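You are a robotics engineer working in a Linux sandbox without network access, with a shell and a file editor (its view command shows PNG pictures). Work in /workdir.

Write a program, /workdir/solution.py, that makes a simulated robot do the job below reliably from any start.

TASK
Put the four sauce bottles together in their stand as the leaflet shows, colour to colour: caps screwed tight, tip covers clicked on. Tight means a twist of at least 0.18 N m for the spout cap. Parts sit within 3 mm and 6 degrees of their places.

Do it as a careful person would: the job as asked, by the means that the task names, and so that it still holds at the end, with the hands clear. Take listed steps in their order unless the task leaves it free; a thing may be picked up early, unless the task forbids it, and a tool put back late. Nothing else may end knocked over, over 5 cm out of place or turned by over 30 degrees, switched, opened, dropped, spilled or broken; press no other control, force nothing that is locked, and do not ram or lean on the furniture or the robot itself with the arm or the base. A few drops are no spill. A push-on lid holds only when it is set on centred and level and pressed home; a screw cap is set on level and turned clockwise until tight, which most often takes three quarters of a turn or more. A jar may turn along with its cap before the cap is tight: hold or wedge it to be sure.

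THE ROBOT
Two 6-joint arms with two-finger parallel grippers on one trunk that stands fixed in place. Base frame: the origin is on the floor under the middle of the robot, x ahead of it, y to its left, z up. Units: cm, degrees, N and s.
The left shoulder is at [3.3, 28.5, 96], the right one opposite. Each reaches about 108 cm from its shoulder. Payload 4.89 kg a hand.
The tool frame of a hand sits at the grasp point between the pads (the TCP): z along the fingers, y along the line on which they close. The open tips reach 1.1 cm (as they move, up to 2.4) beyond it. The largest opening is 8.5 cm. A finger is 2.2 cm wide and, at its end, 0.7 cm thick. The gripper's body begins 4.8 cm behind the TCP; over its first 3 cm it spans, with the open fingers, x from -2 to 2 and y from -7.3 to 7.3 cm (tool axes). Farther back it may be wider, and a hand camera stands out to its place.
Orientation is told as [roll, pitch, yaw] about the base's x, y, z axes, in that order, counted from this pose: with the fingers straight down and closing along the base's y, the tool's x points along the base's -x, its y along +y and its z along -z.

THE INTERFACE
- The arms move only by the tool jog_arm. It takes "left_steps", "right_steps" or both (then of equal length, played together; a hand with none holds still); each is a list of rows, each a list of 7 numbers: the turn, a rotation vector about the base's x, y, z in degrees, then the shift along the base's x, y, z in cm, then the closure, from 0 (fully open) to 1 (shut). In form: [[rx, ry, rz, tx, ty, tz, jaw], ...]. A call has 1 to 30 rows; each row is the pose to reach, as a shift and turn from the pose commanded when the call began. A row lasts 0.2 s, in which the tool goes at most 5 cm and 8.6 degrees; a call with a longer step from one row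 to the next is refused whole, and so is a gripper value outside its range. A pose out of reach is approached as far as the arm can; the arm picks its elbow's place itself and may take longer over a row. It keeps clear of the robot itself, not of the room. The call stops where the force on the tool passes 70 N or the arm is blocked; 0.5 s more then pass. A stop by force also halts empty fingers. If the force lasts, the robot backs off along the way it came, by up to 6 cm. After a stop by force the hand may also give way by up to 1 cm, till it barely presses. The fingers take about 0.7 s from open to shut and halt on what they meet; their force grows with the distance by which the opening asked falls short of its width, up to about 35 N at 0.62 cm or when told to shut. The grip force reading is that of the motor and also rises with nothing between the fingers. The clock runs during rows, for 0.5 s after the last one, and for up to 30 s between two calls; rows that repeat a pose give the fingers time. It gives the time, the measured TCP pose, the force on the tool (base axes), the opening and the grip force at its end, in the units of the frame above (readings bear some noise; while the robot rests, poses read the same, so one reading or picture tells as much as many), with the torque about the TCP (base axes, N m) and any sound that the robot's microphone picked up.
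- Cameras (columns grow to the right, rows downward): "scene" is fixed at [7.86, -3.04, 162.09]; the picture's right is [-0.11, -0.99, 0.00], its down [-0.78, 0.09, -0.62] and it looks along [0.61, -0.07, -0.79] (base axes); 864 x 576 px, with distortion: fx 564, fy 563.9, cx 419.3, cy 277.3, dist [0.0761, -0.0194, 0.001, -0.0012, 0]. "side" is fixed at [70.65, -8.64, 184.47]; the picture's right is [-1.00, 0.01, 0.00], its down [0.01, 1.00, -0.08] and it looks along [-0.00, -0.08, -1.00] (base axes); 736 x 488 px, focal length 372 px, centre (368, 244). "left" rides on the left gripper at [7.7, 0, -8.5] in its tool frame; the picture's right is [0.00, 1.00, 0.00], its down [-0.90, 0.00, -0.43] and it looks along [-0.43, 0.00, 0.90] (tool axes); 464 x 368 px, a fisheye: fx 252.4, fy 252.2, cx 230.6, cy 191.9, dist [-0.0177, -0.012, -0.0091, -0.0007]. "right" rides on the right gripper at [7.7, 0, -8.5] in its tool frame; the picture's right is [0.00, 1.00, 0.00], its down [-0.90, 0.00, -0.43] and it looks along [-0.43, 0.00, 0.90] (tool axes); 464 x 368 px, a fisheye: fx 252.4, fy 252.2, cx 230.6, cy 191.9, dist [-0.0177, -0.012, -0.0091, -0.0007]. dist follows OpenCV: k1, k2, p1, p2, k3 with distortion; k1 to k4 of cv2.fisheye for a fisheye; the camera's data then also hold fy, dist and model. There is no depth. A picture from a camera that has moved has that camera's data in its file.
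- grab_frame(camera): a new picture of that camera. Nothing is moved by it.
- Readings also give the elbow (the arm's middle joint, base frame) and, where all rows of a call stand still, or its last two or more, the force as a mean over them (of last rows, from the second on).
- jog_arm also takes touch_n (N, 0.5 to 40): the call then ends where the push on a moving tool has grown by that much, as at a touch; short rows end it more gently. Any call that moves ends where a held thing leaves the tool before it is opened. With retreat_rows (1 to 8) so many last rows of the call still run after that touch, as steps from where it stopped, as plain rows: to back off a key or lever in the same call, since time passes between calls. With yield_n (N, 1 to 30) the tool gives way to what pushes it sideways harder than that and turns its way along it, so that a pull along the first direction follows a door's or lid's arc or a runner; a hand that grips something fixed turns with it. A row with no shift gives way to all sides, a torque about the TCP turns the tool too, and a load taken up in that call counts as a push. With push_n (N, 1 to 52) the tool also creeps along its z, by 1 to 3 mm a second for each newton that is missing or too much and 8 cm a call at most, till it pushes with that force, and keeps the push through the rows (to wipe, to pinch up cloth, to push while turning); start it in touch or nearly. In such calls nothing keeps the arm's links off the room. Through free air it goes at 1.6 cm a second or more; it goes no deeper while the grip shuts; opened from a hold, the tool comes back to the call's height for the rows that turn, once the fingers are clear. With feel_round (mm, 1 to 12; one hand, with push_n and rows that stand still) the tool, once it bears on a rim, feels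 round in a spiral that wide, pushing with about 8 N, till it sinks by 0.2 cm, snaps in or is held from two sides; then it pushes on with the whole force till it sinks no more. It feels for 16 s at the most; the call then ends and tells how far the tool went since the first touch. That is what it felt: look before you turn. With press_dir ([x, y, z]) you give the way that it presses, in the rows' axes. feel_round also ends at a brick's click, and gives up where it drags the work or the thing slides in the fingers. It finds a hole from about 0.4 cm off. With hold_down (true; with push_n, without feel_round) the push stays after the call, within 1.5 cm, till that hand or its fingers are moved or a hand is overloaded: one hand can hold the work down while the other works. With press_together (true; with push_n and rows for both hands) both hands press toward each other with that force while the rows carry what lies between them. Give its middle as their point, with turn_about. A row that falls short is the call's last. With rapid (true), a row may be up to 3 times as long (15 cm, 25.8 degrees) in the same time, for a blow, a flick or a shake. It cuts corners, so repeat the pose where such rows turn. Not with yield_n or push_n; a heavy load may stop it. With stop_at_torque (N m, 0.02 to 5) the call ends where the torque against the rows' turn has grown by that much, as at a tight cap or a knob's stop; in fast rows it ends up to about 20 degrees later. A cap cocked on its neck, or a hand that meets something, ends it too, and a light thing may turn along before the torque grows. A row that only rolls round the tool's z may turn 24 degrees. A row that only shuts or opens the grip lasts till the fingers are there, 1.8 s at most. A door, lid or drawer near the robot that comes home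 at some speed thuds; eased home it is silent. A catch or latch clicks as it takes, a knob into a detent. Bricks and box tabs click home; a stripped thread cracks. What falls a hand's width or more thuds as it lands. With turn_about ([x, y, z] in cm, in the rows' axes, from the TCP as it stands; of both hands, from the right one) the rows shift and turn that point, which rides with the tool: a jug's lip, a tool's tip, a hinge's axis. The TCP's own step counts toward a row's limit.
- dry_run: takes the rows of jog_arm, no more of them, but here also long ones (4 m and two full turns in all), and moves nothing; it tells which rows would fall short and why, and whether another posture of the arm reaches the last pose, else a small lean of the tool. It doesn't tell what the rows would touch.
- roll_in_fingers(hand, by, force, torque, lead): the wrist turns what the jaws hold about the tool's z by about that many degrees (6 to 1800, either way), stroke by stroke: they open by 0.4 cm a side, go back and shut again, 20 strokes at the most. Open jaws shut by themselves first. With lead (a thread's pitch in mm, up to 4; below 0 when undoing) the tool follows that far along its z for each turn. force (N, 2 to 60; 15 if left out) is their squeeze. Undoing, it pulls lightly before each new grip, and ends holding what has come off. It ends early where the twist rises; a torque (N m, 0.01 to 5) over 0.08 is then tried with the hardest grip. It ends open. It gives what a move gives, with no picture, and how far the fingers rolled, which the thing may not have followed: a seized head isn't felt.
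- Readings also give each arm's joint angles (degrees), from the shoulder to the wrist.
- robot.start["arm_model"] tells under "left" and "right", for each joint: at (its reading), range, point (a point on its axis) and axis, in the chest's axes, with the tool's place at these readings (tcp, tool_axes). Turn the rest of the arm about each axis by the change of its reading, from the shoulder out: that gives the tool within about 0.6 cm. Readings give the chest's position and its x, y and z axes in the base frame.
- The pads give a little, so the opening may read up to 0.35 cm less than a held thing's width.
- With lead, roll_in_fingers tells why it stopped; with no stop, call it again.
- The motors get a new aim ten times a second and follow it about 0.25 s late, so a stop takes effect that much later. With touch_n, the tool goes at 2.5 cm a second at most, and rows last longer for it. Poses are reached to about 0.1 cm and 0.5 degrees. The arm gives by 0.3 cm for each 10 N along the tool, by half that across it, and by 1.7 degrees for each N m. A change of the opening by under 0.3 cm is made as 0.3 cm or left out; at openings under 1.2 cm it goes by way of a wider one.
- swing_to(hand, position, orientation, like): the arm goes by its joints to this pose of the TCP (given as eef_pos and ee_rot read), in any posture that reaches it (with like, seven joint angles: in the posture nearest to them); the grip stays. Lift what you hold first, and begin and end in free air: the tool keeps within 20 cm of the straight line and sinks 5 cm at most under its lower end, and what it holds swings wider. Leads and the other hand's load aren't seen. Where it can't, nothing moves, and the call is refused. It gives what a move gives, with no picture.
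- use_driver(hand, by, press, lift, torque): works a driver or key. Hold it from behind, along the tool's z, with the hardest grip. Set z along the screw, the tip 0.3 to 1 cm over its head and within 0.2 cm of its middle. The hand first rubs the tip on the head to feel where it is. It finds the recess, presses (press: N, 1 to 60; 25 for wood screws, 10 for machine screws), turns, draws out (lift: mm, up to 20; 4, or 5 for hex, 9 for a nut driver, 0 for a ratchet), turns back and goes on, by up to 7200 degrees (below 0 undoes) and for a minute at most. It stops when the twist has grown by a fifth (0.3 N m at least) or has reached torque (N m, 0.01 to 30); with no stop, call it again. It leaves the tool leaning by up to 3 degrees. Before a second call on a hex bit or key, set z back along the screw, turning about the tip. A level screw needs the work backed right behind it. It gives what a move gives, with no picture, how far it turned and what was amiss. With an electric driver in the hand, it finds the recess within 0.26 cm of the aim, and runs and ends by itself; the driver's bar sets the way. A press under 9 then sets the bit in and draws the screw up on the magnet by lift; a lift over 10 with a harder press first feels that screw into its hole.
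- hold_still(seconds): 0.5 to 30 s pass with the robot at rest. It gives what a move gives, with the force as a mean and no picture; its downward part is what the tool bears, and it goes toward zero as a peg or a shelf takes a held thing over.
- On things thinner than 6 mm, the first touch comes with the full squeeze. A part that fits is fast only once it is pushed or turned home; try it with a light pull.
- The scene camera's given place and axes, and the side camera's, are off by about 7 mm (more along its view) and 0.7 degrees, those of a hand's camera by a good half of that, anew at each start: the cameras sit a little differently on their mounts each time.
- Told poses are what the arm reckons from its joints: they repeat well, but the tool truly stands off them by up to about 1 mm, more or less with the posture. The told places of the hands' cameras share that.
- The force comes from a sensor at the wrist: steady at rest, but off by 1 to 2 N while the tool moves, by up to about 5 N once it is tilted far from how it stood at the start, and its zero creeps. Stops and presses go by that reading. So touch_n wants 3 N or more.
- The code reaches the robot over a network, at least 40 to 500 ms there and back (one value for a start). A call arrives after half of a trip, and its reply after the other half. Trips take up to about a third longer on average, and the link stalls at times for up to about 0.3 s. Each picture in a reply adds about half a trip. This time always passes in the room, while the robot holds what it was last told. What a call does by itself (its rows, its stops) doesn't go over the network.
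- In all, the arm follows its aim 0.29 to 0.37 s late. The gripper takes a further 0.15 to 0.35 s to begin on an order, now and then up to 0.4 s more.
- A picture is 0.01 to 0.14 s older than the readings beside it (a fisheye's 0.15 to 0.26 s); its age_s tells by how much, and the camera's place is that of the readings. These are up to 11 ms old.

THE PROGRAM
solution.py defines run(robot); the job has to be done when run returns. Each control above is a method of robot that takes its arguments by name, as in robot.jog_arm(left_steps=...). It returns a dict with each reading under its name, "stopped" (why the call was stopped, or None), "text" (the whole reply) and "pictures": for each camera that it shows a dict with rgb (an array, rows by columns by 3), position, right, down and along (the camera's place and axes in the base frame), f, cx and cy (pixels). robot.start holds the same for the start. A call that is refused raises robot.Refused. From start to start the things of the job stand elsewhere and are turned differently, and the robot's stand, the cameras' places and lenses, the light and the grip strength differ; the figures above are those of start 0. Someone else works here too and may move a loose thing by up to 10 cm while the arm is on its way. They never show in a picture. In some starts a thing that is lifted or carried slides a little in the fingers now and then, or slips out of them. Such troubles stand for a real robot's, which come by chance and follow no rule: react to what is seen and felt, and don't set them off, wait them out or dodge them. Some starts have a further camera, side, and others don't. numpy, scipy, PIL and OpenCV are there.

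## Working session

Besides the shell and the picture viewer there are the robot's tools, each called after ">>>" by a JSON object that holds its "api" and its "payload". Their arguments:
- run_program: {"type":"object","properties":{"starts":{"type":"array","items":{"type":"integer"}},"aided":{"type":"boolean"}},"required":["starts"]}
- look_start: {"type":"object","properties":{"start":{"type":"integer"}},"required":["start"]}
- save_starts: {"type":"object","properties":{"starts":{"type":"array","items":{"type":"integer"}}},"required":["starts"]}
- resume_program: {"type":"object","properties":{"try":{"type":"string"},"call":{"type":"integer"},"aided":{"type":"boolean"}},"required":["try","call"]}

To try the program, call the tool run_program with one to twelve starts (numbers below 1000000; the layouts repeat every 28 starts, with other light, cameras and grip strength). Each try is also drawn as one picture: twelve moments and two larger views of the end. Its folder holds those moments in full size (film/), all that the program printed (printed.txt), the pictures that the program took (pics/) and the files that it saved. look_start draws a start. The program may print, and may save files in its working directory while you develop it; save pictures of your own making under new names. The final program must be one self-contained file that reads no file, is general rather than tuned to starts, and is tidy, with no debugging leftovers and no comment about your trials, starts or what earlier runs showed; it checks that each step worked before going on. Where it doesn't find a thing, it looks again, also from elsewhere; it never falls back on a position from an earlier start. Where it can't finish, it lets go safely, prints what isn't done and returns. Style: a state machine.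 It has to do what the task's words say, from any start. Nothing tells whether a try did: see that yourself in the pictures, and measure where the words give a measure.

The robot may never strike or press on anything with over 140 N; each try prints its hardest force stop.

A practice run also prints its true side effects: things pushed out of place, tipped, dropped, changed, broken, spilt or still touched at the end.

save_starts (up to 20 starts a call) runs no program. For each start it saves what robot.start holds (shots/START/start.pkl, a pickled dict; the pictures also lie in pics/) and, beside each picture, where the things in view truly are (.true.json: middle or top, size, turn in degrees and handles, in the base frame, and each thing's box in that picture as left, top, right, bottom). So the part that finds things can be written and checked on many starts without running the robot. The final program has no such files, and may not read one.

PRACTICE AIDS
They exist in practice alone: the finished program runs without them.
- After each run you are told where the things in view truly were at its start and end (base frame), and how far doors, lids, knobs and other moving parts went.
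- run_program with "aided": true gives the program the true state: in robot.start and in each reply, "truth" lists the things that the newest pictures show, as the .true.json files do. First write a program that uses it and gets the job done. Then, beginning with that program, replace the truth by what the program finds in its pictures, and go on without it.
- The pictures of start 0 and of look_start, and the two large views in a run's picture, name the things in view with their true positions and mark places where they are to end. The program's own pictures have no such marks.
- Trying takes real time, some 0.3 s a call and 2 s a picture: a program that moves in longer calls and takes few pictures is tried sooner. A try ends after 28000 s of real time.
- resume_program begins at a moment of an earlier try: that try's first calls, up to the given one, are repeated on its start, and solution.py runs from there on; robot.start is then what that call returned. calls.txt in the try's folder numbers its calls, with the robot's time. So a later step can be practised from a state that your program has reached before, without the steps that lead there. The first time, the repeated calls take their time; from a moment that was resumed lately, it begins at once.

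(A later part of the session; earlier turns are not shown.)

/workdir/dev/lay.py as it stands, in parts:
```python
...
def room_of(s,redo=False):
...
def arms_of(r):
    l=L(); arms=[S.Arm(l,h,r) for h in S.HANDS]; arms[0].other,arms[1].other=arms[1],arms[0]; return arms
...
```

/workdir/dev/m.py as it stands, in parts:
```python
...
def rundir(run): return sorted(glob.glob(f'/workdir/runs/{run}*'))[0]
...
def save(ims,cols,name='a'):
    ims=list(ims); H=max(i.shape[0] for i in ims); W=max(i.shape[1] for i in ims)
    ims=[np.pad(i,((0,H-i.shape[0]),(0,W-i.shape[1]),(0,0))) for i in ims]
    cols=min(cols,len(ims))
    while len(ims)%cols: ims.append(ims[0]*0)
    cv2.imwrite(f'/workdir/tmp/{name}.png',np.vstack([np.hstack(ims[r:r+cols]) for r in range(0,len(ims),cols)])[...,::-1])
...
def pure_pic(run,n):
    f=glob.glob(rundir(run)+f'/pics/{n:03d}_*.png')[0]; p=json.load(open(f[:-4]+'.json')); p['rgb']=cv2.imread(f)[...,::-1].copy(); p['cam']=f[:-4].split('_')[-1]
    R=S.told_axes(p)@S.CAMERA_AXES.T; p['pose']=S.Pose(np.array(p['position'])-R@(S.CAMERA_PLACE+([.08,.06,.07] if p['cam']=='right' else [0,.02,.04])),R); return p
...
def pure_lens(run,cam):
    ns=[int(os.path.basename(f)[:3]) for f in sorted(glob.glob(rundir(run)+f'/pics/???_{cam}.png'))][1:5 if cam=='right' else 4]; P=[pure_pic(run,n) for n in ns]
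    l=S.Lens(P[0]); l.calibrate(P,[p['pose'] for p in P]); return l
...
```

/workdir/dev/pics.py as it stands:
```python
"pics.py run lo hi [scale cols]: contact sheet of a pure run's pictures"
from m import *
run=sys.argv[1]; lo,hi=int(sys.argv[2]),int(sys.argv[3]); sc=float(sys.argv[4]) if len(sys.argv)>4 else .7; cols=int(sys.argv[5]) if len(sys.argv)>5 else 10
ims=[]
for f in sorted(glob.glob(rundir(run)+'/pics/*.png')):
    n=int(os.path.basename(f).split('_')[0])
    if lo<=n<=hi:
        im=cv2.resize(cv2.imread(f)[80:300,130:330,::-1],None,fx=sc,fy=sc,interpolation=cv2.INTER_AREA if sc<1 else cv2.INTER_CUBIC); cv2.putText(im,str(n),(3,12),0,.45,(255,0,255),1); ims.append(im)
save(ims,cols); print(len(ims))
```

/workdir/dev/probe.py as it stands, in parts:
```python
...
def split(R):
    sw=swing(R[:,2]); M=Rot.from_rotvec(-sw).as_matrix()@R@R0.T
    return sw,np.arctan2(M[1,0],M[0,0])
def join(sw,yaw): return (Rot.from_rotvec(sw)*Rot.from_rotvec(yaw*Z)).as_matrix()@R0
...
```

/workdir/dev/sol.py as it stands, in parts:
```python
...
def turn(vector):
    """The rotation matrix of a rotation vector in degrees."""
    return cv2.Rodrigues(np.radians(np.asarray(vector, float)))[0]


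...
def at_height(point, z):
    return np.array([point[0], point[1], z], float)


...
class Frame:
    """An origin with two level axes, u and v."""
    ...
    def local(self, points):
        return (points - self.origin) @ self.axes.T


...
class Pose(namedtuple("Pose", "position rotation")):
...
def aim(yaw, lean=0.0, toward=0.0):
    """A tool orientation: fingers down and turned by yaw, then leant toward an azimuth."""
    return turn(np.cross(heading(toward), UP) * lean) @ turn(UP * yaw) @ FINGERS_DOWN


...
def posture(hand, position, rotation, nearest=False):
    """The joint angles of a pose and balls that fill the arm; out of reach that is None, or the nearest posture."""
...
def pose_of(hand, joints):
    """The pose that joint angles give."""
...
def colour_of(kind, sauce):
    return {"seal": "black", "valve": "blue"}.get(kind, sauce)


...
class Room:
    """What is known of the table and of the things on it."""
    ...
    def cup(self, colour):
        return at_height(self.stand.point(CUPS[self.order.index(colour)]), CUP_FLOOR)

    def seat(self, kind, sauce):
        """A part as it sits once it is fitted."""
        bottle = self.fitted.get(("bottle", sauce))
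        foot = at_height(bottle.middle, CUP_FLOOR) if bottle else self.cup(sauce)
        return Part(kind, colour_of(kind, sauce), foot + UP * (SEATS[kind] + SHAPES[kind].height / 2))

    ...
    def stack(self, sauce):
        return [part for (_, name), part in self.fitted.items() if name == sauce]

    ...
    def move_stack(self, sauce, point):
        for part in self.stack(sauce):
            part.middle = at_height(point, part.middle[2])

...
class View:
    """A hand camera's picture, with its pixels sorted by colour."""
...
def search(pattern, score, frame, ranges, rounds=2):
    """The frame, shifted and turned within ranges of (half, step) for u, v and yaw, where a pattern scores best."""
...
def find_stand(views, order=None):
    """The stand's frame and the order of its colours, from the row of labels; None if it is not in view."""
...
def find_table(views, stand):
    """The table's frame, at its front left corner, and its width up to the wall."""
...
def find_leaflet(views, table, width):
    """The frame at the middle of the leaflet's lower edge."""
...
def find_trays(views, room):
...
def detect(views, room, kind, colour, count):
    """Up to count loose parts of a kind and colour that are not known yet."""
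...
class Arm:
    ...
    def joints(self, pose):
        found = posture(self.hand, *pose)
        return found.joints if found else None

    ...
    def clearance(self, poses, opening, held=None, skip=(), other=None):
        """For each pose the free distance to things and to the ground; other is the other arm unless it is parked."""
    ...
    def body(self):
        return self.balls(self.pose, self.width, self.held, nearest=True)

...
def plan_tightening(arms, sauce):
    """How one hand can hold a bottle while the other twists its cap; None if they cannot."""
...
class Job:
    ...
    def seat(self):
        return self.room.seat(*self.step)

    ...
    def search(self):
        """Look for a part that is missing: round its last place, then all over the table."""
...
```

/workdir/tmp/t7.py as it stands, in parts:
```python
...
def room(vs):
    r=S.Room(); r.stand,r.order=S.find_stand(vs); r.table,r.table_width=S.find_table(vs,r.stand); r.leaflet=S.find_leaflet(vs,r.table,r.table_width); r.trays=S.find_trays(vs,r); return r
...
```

View /workdir/tmp/a.png

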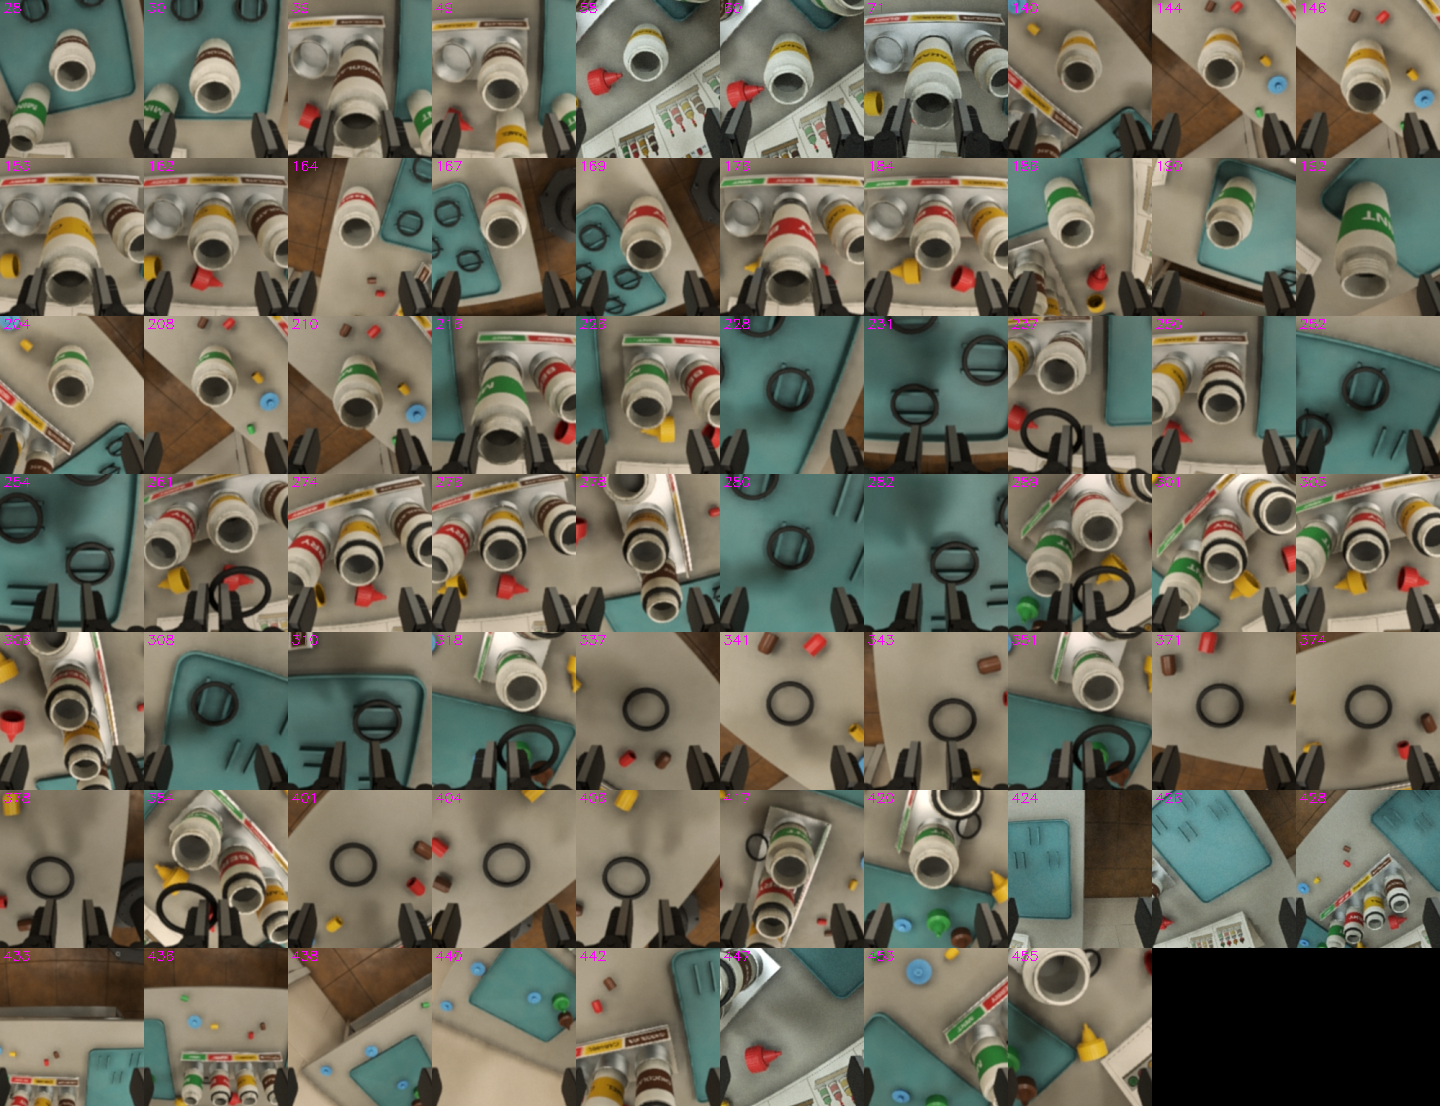

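```bash
cd /workdir/dev; cat > /tmp/q.py <<'E'
from lay import *
for n in (237,261,289,318,351,384):
    p=pure_pic('052_start82',n); P=p['pose']; print(n,P.position,S.Rotation.from_matrix(P.rotation@S.FINGERS_DOWN).as_euler('xyz',degrees=True),S.posture('right',*P,True).joints)
    if n>300:
      m=np.array([84.7,-2.3,86]); s=1 if n<380 else -1
      for dip in (0,6,12):
        f=P.rotation[:,1]*s; R=S.turn(np.cross(S.UP,f)*dip)@P.rotation
        for dz in (0,3):
            q=S.Pose(m-R@[0,s*1.88,2.3]+S.UP*dz+f*.55,R); j=S.posture('right',*q); k=S.posture('right',*q,True); print('   ',dip,dz,j and j.joints, S.pose_of('right',k.joints).position-q.position)
E
./py /tmp/q.py; awk '$1>=270 && $1<=345' ../runs/052_start82/calls.txt | tr '\n' ';'
```

```text
237 [70.85 16.36 92.47] [-0.2   0.04 43.89] [ 33.2   60.59  29.71  90.3   90.21 -10.69]
261 [78.45  7.74 92.48] [ 0.02  0.24 28.63] [25.7  62.74 25.43 87.92 89.99 -2.93]
289 [82.78  0.82 92.51] [ 0.04  0.19 -1.21] [20.35 62.71 25.46 88.   89.9  21.56]
318 [86.33 -5.6  92.49] [ -0.02   0.13 -31.15] [15.62 63.54 23.87 87.31 89.92 46.76]
    0 0 [17.42 60.69 35.59 96.18 89.91 48.56] [ 0. -0. -0.]
    0 3 [17.42 60.14 32.26 92.3  89.91 48.56] [ 0. -0.  0.]
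    6 0 [18.61 67.47 20.95 83.74 93.78 49.92] [ 0.  0. -0.]
    6 3 [18.61 68.46 14.57 78.34 93.78 49.92] [ 0. -0.  0.]
    12 0 None [ -6.18  -2.22 -10.46]
    12 3 None [ -6.5   -2.33 -10.64]
351 [86.27 -5.58 92.38] [ -0.08   0.11 -31.52] [15.65 63.42 24.26 87.55 89.98 47.17]
    0 0 [17.44 60.72 35.52 96.11 89.97 48.96] [ 0. -0.  0.]
    0 3 [17.44 60.18 32.18 92.22 89.97 48.96] [ 0. -0.  0.]
    6 0 [18.63 67.56 20.75 83.57 93.81 50.31] [0. 0. 0.]
    6 3 [18.63 68.6  14.27 78.12 93.81 50.31] [-0.  0. -0.]
    12 0 None [ -6.22  -2.23 -10.46]
    12 3 None [ -6.53  -2.34 -10.64]
384 [82.81  0.67 92.36] [-0.51  0.18 88.7 ] [ 20.38  61.91  27.41  89.72  90.36 -68.33]
    0 0 [ 18.42  60.14  36.82  97.37  90.34 -70.28] [0. 0. 0.]
    0 3 [ 18.42  59.52  33.61  93.55  90.34 -70.28] [-0.  0.  0.]
    6 0 [ 17.82  66.92  21.89  83.56  88.38 -70.97] [ 0. -0. -0.]
    6 3 [ 17.82  67.75  15.83  78.33  88.38 -70.97] [ 0. -0. -0.]
    12 0 None [ -6.33  -1.96 -10.29]
    12 3 None [ -6.66  -2.07 -10.48]
270 581.9 s jog_arm;271 583.7 s jog_arm;272 585.2 s jog_arm;273 590.1 s jog_arm;274 592.9 s jog_arm;275 593.0 s grab_frame;276 594.5 s jog_arm;277 595.5 s jog_arm;278 596.7 s jog_arm;279 597.7 s jog_arm;280 599.1 s jog_arm;281 602.3 s jog_arm;282 603.7 s jog_arm;283 604.9 s jog_arm;284 607.3 s jog_arm;285 608.7 s jog_arm;286 609.9 s jog_arm;287 614.5 s jog_arm;288 616.9 s jog_arm;289 619.8 s jog_arm;290 621.6 s jog_arm;291 623.2 s jog_arm;292 627.7 s jog_arm;293 627.8 s grab_frame;294 632.8 s jog_arm;295 636.0 s jog_arm;296 636.1 s grab_frame;297 640.0 s jog_arm;298 640.1 s grab_frame;299 641.9 s jog_arm;300 643.1 s jog_arm;301 645.9 s jog_arm;302 648.7 s jog_arm;303 650.5 s jog_arm;304 652.1 s jog_arm;305 656.0 s jog_arm;306 656.1 s grab_frame;307 657.6 s jog_arm;308 658.6 s jog_arm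;309 659.6 s jog_arm;310 660.8 s jog_arm;311 662.1 s jog_arm;312 665.3 s jog_arm;313 666.7 s jog_arm;314 668.1 s jog_arm;315 671.1 s jog_arm;316 672.5 s jog_arm;317 673.9 s jog_arm;318 677.3 s jog_arm;319 679.7 s jog_arm;320 682.7 s jog_arm;321 684.7 s jog_arm;322 686.3 s jog_arm;323 691.3 s jog_arm;324 693.5 s jog_arm;325 693.6 s grab_frame;326 698.6 s jog_arm;327 700.9 s jog_arm;328 701.1 s grab_frame;329 706.4 s jog_arm;330 707.6 s jog_arm;331 707.7 s grab_frame;332 711.2 s jog_arm;333 714.1 s jog_arm;334 716.1 s jog_arm;335 717.7 s jog_arm;336 721.8 s jog_arm;337 721.9 s grab_frame;338 723.6 s jog_arm;339 724.6 s jog_arm;340 725.6 s jog_arm;341 726.6 s jog_arm;342 728.0 s jog_arm;343 731.2 s jog_arm;344 732.6 s jog_arm;345 733.8 s jog_arm;
```

```bash
cd /workdir/dev; ls ../runs/052_start79/pics/*.png | xargs -n1 basename | sed 's/_right.png//; s/_left.png/L/' | tr '\n' ' '; sed -n '140,185p' src/4_survey.py; cat > full.py <<'E'
"full.py RUN scale cols n...: whole pictures of a pure run"
from m import *
R=sys.argv[1]; sc=float(sys.argv[2]); ims=[]
for n in sys.argv[4:]:
    if ':' in n: R,n=n.split(':')
    im=cv2.resize(pure_pic(R,int(n))['rgb'],None,fx=sc,fy=sc,interpolation=cv2.INTER_CUBIC); cv2.putText(im,R+' '+n,(5,14),0,0.45,(0,255,0),1); ims.append(im)
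save(ims,int(sys.argv[3]))
E
./py full.py 052_start79 1 3 11 18 20 052_start82:417 420 71
```

```text
000L 000 000_scene.png 000_side.png 006L 009L 011L 018 021 023 026 029 031 039 050 052 055 063 070 073 075 081 089 091 094 102 111 114 117 123 135 138 140 146 160 163 165 171 184 186 188 194 208 210 213 218 226 228 230 236 243 245 247 253 260 263 265 277 279 284 292 294 296 308 310 322 324 330 368 371 373 381 430 433 437 450 452 458 491 494 496 502 537 548L 572L 608 611 616 618 632 636 638 651 653 660 662 676     mask = morph(teal > 0.5 * seen, cv2.MORPH_OPEN, 5).astype(np.uint8)
    trays = []
    for contour in cv2.findContours(mask, cv2.RETR_EXTERNAL, cv2.CHAIN_APPROX_SIMPLE)[0]:
        middle, size, yaw = cv2.minAreaRect(contour)
        if min(size) * MAP_STEP > 12:
            frame = Frame(room.table.point([*np.multiply(middle, MAP_STEP), 0]), room.table.yaw + yaw)
            trays.append((frame, np.multiply(size, MAP_STEP / 2)))
    return trays


def ring_map(view, spots, bright, dark):
    """For each spot of a lattice: how much brighter than a dark circle the bright circles are, all round."""
    pixels = view.project(spots)
    light, reach = sample(view.light, pixels), round(max(*bright, dark) / MAP_STEP) + 1
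    steps = []
    for radius in bright:
        for sector in np.split(ring(radius, dark, 36), 6, axis=1):
            kernel = np.zeros((2 * reach + 1, 2 * reach + 1), np.float32)
            for circle, sign in zip((sector[..., :2] / MAP_STEP).round().astype(int) + reach, (1, -1)):
                np.add.at(kernel, tuple(circle.T), sign / len(circle))
            steps.append(cv2.filter2D(light, -1, kernel))
    shown = morph(view.under(view.open, pixels), cv2.MORPH_ERODE, 2 * reach - 3)
    return np.sort(steps, 0)[1] * shown


def peaks(scores, spots, least, apart):
    """The spots with the highest scores, best first."""
    found, scores = [], scores.copy()
    while scores.max() > least and len(found) < 25:
        found.append(spots[np.unravel_index(scores.argmax(), scores.shape)])
        scores[norm(spots - found[-1]) < apart] = 0
    return found


def find_seals(views, room):
    """Dark rings that lie on the ribs, the trays or the table."""
    found = []
    for floor in (RIB_TOP, TABLE_TOP + 0.3):
        spots = table_map(room, floor + SEAL_CORD)
        scores = np.sort([ring_map(view, spots, (1.2, 2.9), SEAL_RADIUS) for view in views], 0)[-2:].mean(0)
        for spot in peaks(scores * (room.to_stand(spots) > 1.5), spots, 0.17, 3.5):
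            if all(norm(spot - seal.middle) > 3.5 for seal in found):
                found.append(Part("seal", "black", spot))
    return found

Traceback (most recent call last):
  File "/workdir/dev/full.py", line 6, in <module>
    im=cv2.resize(pure_pic(R,int(n))['rgb'],None,fx=sc,fy=sc,interpolation=cv2.INTER_CUBIC); cv2.putText(im,R+' '+n,(5,14),0,0.45,(0,255,0),1); ims.append(im)
                  ~~~~~~~~^^^^^^^^^^
  File "/workdir/dev/m.py", line 46, in pure_pic
    f=glob.glob(rundir(run)+f'/pics/{n:03d}_*.png')[0]; p=json.load(open(f[:-4]+'.json')); p['rgb']=cv2.imread(f)[...,::-1].copy(); p['cam']=f[:-4].split('_')[-1]
      ~~~~~~~~~~~~~~~~~~~~~~~~~~~~~~~~~~~~~~~~~~~~~^^^
IndexError: list index out of range
```

View /workdir/tmp/a.png

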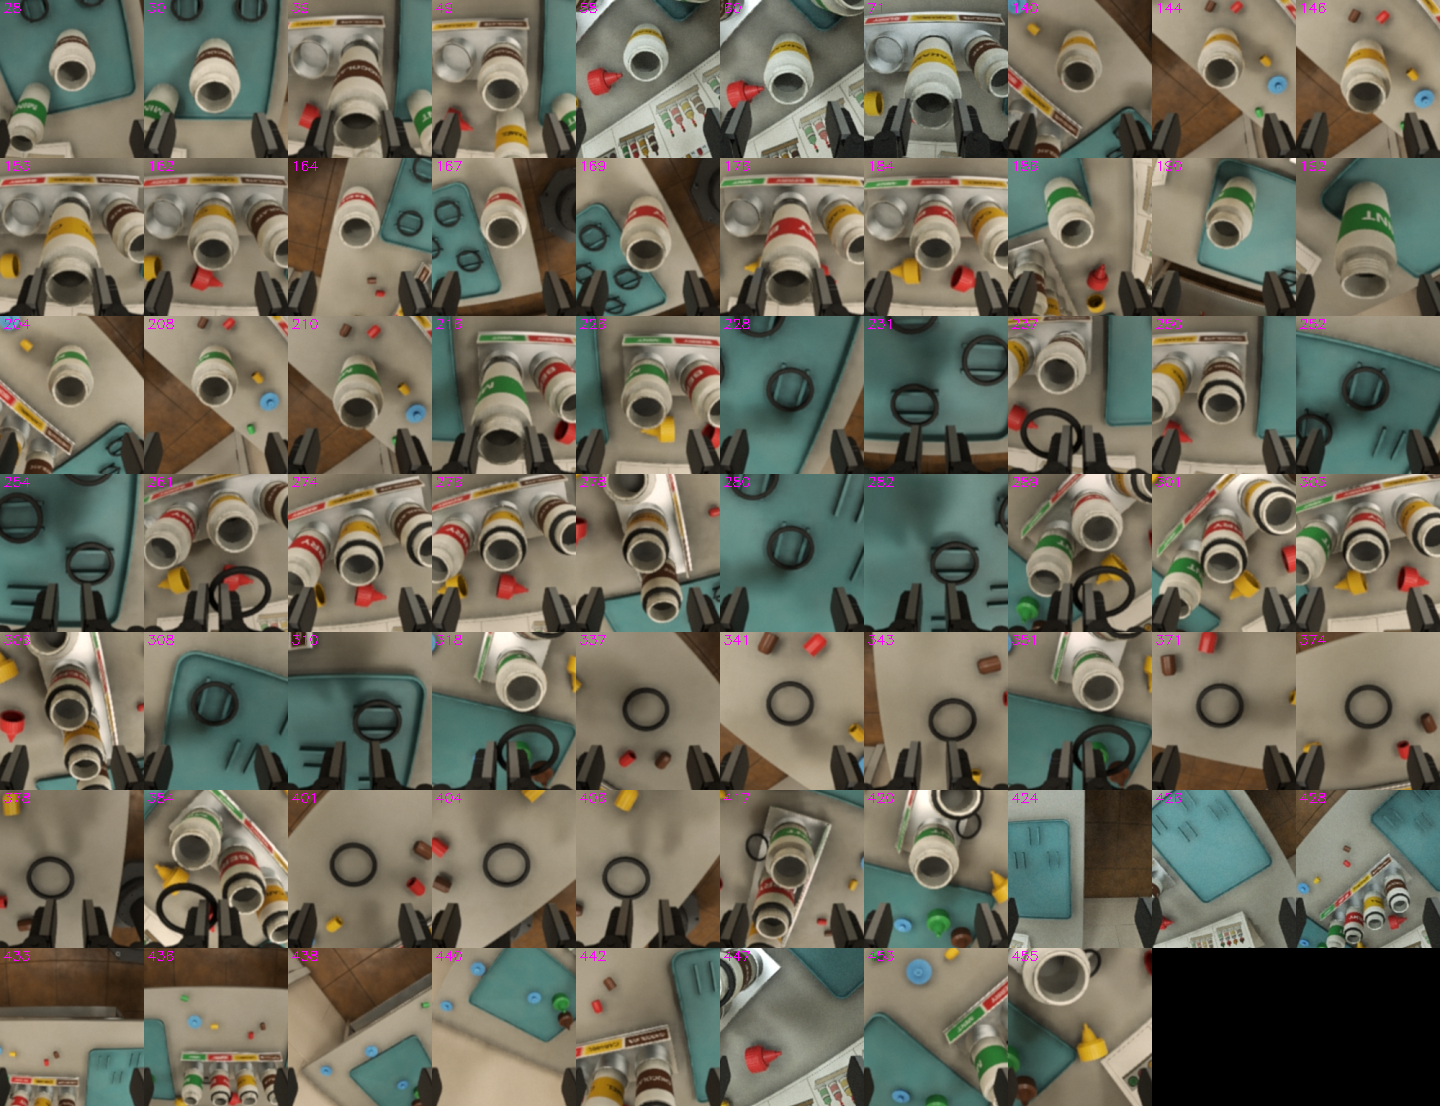

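```bash
cd /workdir/dev; cat >> m.py <<'E'
def pure_view(run,n,opening=6.0):
    p=pure_pic(run,n); return S.View(p,pure_lens(run,p['cam']),opening)
def pure_room(run):
    from collections import Counter
    ns=sorted(int(os.path.basename(f).split('_')[0]) for f in glob.glob(rundir(run)+'/pics/*.png'))[:12]; ns=[n for n in ns if n][:7]
    vs=[pure_view(run,n,8.53) for n in ns]; room=S.Room(); found=S.find_stand(vs)
    room.table,room.table_width=S.find_table(vs,found[0]); room.leaflet=S.find_leaflet(vs,room.table,room.table_width)
    room.trays=S.find_trays(vs,room); room.stand,room.order=found
    for kind in S.SEATS:
        for c,n in Counter(S.colour_of(kind,x) for x in S.SAUCES).items(): room.loose+=S.detect(vs,room,kind,c,n)
    room.ribs=[S.Frame(S.at_height(p.middle,72),room.table.yaw) for p in room.loose if p.kind=='seal']
    return room
E
./py full.py 052_start79 1 3 11 21 537 052_start82:417 420 71; cat > /tmp/q.py <<'E'
from lay import *
r=pure_room('052_start79')
print(r.table.origin,r.table.yaw,r.table_width,r.leaflet.origin,r.leaflet.yaw,r.stand.local(r.leaflet.origin),[(f.origin,f.yaw,h) for f,h in r.trays])
for p in r.loose: print(p,p.middle,r.stand.local(p.middle),round(p.tilt))
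r.loose=[p for p in r.loose if p.kind=='cover']
for k in ('bottle','seal','valve','cap'):
    for x in r.order: r.fitted[k,x]=r.seat(k,x)
arms=arms_of(r)
print([S.plan_tightening(arms,x) is not None for x in r.order])
r.loose=[]
print([S.plan_tightening(arms,x) is not None for x in r.order])
q=room_of(51)[0]; print(q.table.origin,q.table.yaw,q.table_width,q.leaflet.origin,q.leaflet.yaw,[(f.origin,f.yaw,h) for f,h in q.trays])
E
./py /tmp/q.py
```

```text
[19.34  8.44 72.  ] -45.0596210591953 96.66666666666669 [83.84  7.88 72.  ] -40.5596210591953 [ 1.96 23.26  0.  ] [(array([ 86.9 , -26.84,  72.  ]), np.float64(44.9403789408047), array([14.9, 11.7])), (array([45.76, 13.65, 72.  ]), np.float64(40.17672995398829), array([14.97, 11.55]))]
brown bottle [46.79 17.18 79.1 ] [-30.8   3.6   7.1] 0
yellow bottle [78.59  2.86 78.5 ] [ 1.8 16.   6.5] 0
red bottle [56.68 11.8  79.1 ] [-20.    6.8   7.1] 0
green bottle [54.43 19.72 79.1 ] [-27.2  10.8   7.1] 0
black seal [42.39  1.77 73.65] [-23.   -10.4    1.65] 0
black seal [43.67  9.26 73.65] [-27.4   -4.2    1.65] 0
black seal [37.88 16.2  73.65] [-36.4   -3.4    1.65] 0
black seal [35.89  8.57 73.65] [-32.4  -10.2    1.65] 0
blue valve [52.78 -7.84 73.  ] [-8.86 -9.83  1.  ] 1
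blue valve [ 86.5  -27.64  73.58] [28.97  0.05  1.58] 0
blue valve [ 58.95 -23.72  72.99] [  6.74 -16.68   0.99] 1
blue valve [105.69 -34.96  72.99] [47.72  8.46  0.99] 0
brown cap [ 94.1  -49.12  73.63] [49.55 -9.74  1.63] 120
yellow cap [ 95.99 -26.58  75.36] [34.93  7.52  3.36] 0
red cap [ 65.05 -31.11  74.23] [ 16.28 -17.58   2.23] 90
green cap [ 88.58 -20.57  75.35] [25.44  6.52  3.35] 0
brown cover [ 81.32 -48.19  72.66] [ 39.87 -18.13   0.66] 90
yellow cover [ 68.93 -23.6   72.66] [13.71 -9.53  0.66] 90
red cover [ 72.6  -40.78  72.66] [ 28.46 -19.07   0.66] 90
green cover [ 51.06 -13.6   72.66] [ -5.99 -15.11   0.66] 90
[True, True, True, True]
[True, True, True, True]
[19.88  8.64 72.  ] -45.39461521956308 96.49999999999999 [83.89  7.99 72.  ] -40.39461521956308 [(array([ 87.03, -26.68,  72.  ]), np.float64(44.60538478043692), array([15. , 11.7])), (array([45.85, 13.74, 72.  ]), np.float64(40.66020198014395), array([14.95, 11.51]))]
```

View /workdir/tmp/a.png

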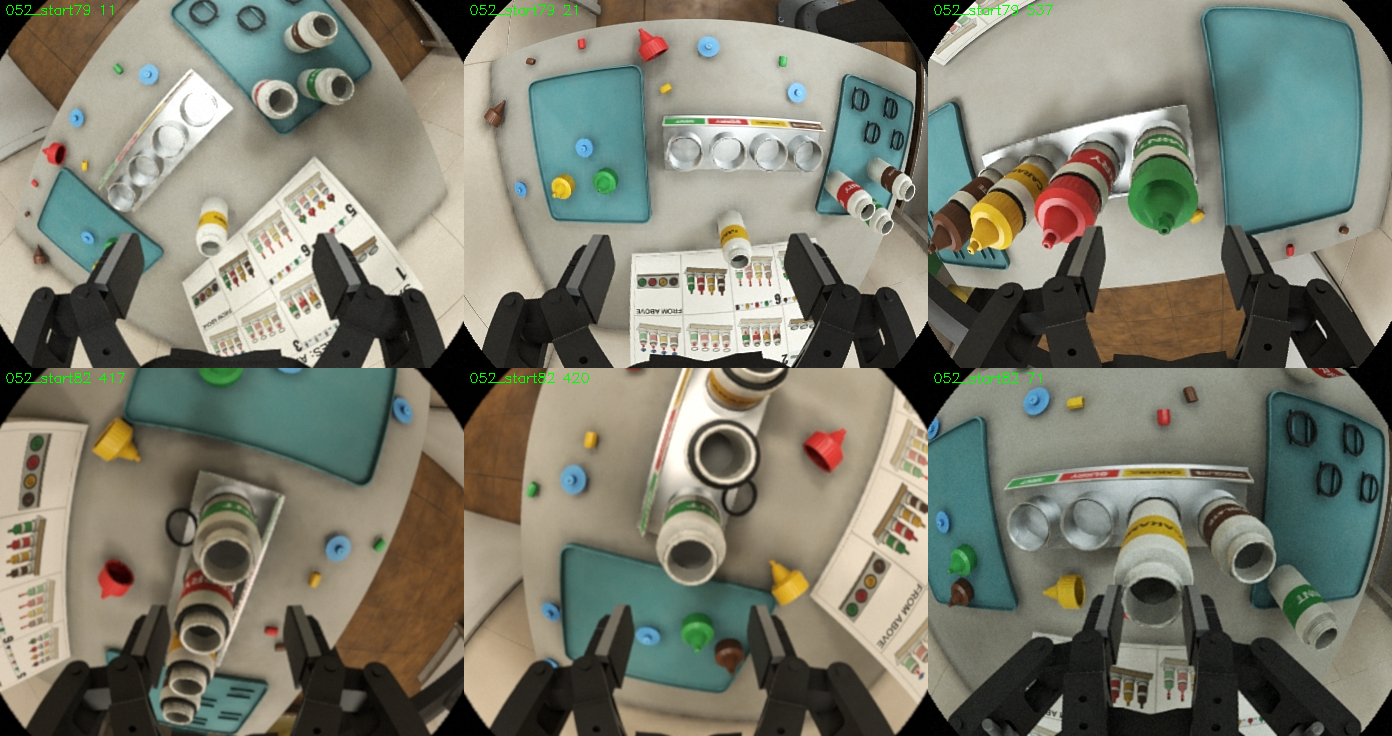

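```bash
cd /workdir/dev; ./py pics.py 052_start79 28 680 0.66 11; cat >> /tmp/q.py <<'E'
import itertools
r=pure_room('052_start79'); r.loose=[p for p in r.loose if p.kind=='cover']
for k in ('bottle','seal','valve','cap'):
    for x in r.order: r.fitted[k,x]=r.seat(k,x)
arms=arms_of(r)
for x in r.order:
    t=S.plan_tightening(arms,x); print(x,r.cup(x),t.holder.hand,t.body.lean,t.holder.joints(t.body),t.holder.joints(t.before),t.holder.clearance([t.before,t.body],5.8,skip=r.stack(x)).ravel(),t.skirt.lean)
r.move_stack('brown',[59.0,1.2]); r.move_stack('yellow',[64.0,-3.9]); print([S.plan_tightening(arms,x) is not None for x in r.order])
E
./py /tmp/q.py | tail -5
```

```text
86
brown [58.97  0.87 73.  ] right 62.000000000060936 [ 19.02  53.17 120.03 232.61  67.3  -12.85] [ 14.93  46.77 131.58 236.8   63.79 -15.17] [3.72 0.4  6.57 3.17] 0.00011459665254114654
yellow [63.98 -4.16 73.  ] right 62.000000000060936 [ 11.11  53.18 117.98 228.53  60.55 -17.47] [  6.16  46.45 129.37 231.52  56.42 -20.67] [3.72 0.4  6.73 3.41] 0.00011459665254114654
red [69.   -9.18 73.  ] right 62.000000000060936 [  4.19  53.46 114.41 222.81  54.8  -22.03] [ -1.2   46.37 125.52 224.4   50.46 -26.04] [3.72 0.4  6.73 3.44] 0.00011459665254114654
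green [ 74.01 -14.21  73.  ] right 62.000000000060936 [ -1.71  54.2  109.4  215.84  50.05 -26.44] [ -7.2   46.81 120.19 216.1   45.81 -31.13] [3.72 0.4  6.73 3.44] 0.00011459665254114654
[True, True, True, True]
```

View /workdir/tmp/a.png

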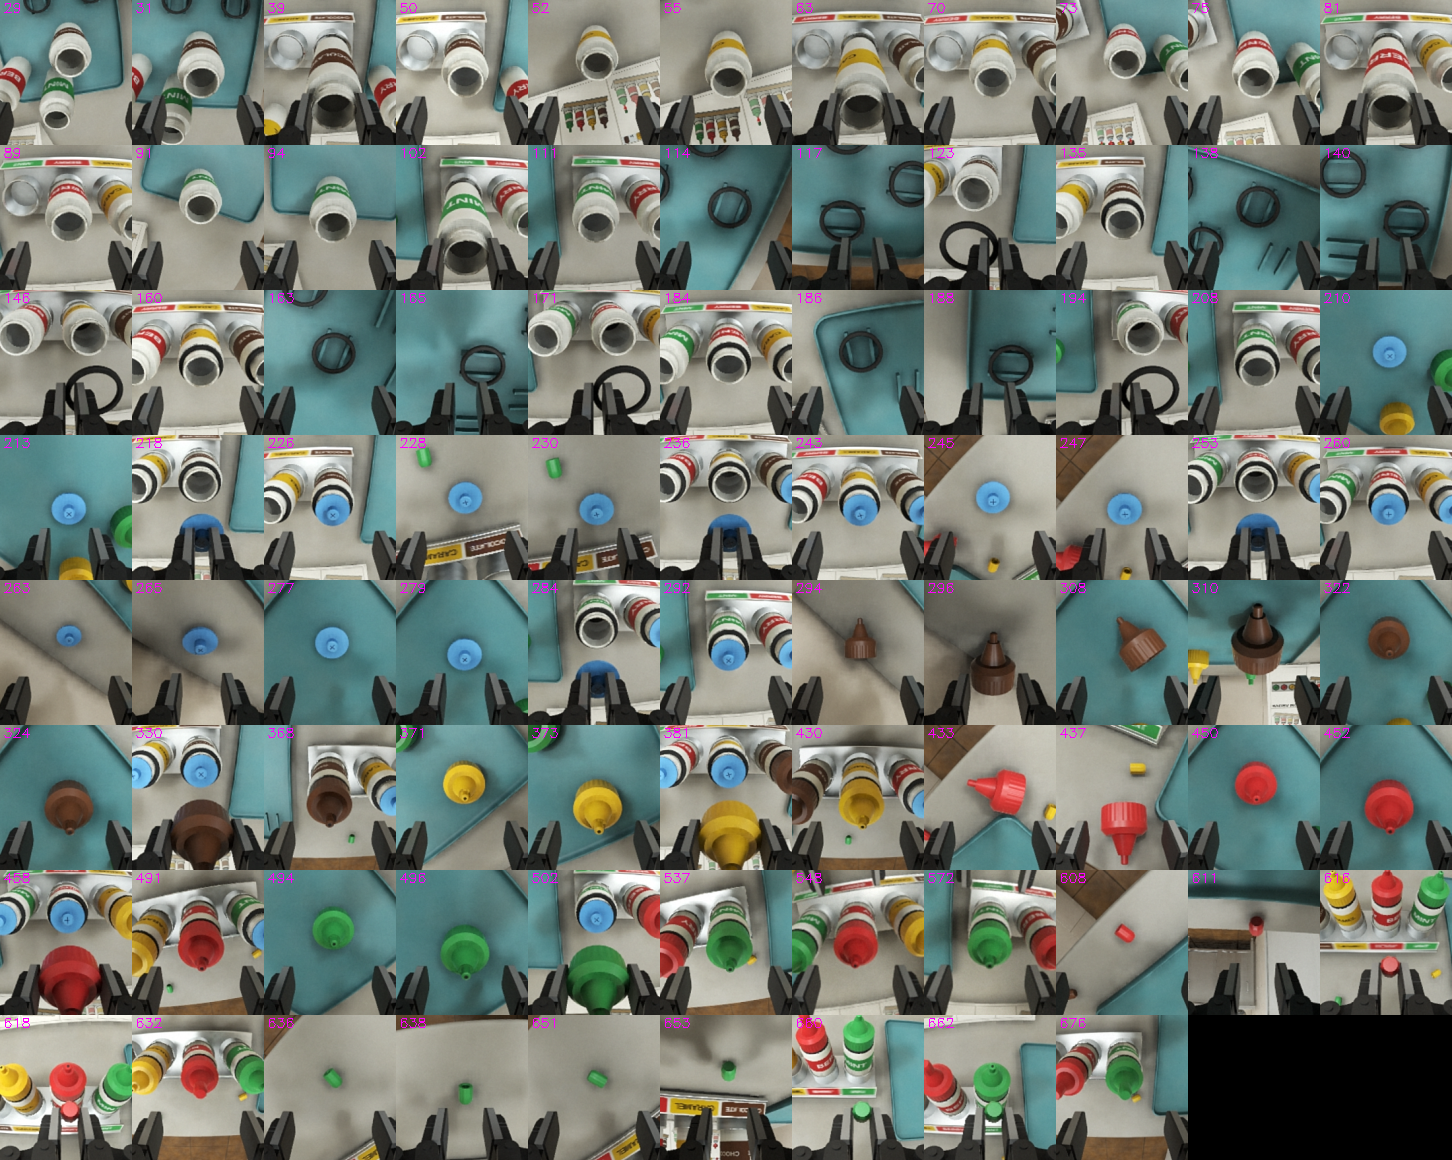

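```bash
cd /workdir/dev; cat > /tmp/q.py <<'E'
import glob,re
for f in sorted(glob.glob('/workdir/runs/04[2-9]*/trace.txt')+glob.glob('/workdir/runs/037*/trace.txt')):
    out=[];cur=[]
    L=open(f).read().split('\n')
    for i,l in enumerate(L):
        w=l.split()
        if len(w)>3 and w[1]=='set_on' and 'touch_n' in l:
            z=float(re.search(r'-> \[[^,]*, [^,]*, ([^\]]*)\]',l).group(1)); wd=float(re.search(r' w ([0-9.]+)',l).group(1))
            if abs(wd-4.5)<.3: cur.append(z)
        elif len(w)>3 and w[1]!='set_on' and cur: out.append(' '.join('%.2f'%(z-88) for z in cur)); cur=[]
    if out: print(f[14:25],' | '.join(out))
E
./py /tmp/q.py; cat > /tmp/q2.py <<'E'
from lay import *
r=room_of(51)[0]; r.loose=[]
for k in ('bottle','seal','valve','cap'):
    for x in r.order: r.fitted[k,x]=r.seat(k,x)
arms=arms_of(r); h=arms[0]; cap=r.seat('cap','yellow')
for lean,depth in S.product((62,68,56),(1.2,1.5)):
    R=S.aim(r.stand.yaw+90,lean,r.stand.yaw+90); b=S.Pose(S.at_height(cap.middle,S.BODY_HEIGHT)-r.stand.v*depth,R)
    print(lean,depth,h.clearance([b],5.8,skip=r.stack('yellow')).ravel(),h.clearance([b],5.8,skip=r.parts).ravel())
r.move_stack('yellow',cap.middle-0.35*r.stand.u); print([S.plan_tightening(arms,x) is not None for x in r.order])
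E
./py /tmp/q2.py
```

```text
037_start29 0.46 | 0.42 | 0.43 | 0.38
037_start31 0.07 | 0.45 | 0.61 | 0.46
037_start38 0.43 | 0.42 | 0.41 | 0.44
037_start42 0.41 | 0.44 | 0.47 | 0.46
042_start60 0.36 | 0.46 | 0.36 | 0.42
042_start62 0.45 | 0.50 | 0.45 | 0.50
042_start63 0.43 | 0.67 1.03 0.97 0.83 1.00 0.58 | 0.67 0.91 0.56 | 0.41
042_start64 0.65 0.89 0.92 0.39 | 0.90 1.01 1.02 0.47 | 0.40 | 0.66 0.99 0.92 1.05 0.96 0.48
042_start65 0.64 0.98 0.95 0.84 1.05 0.41 | 0.81 0.96 0.83 0.66 0.99 0.46 | 0.66 0.94 0.90 1.04 0.85 0.47
048_start73 0.50 | 0.41
048_start74 0.47 | 0.70 1.04 0.84 0.49 | 0.70 0.95 0.94 0.43
049_start56 0.44 | 0.57 | 0.60
049_start58 0.38 | 0.41 | 0.42 | 0.39
049_start61 0.44 | 0.61 0.89 0.91 0.41 | 0.59 | 0.44
049_start65 0.68 0.93 0.65 0.54 | 0.97 1.05 0.99 0.88 1.05 0.50 | 0.78 0.46 | 0.57
62 1.2 [0.4  3.41] [1.11 3.41]
62 1.5 [0.4  3.42] [1.11 3.42]
68 1.2 [0.4  0.39] [1.25 0.39]
68 1.5 [0.4 0.4] [1.25 0.4 ]
56 1.2 [0.4  4.78] [1.   4.78]
56 1.5 [0.41 4.78] [1.   4.78]
[False, False, True, True]
```

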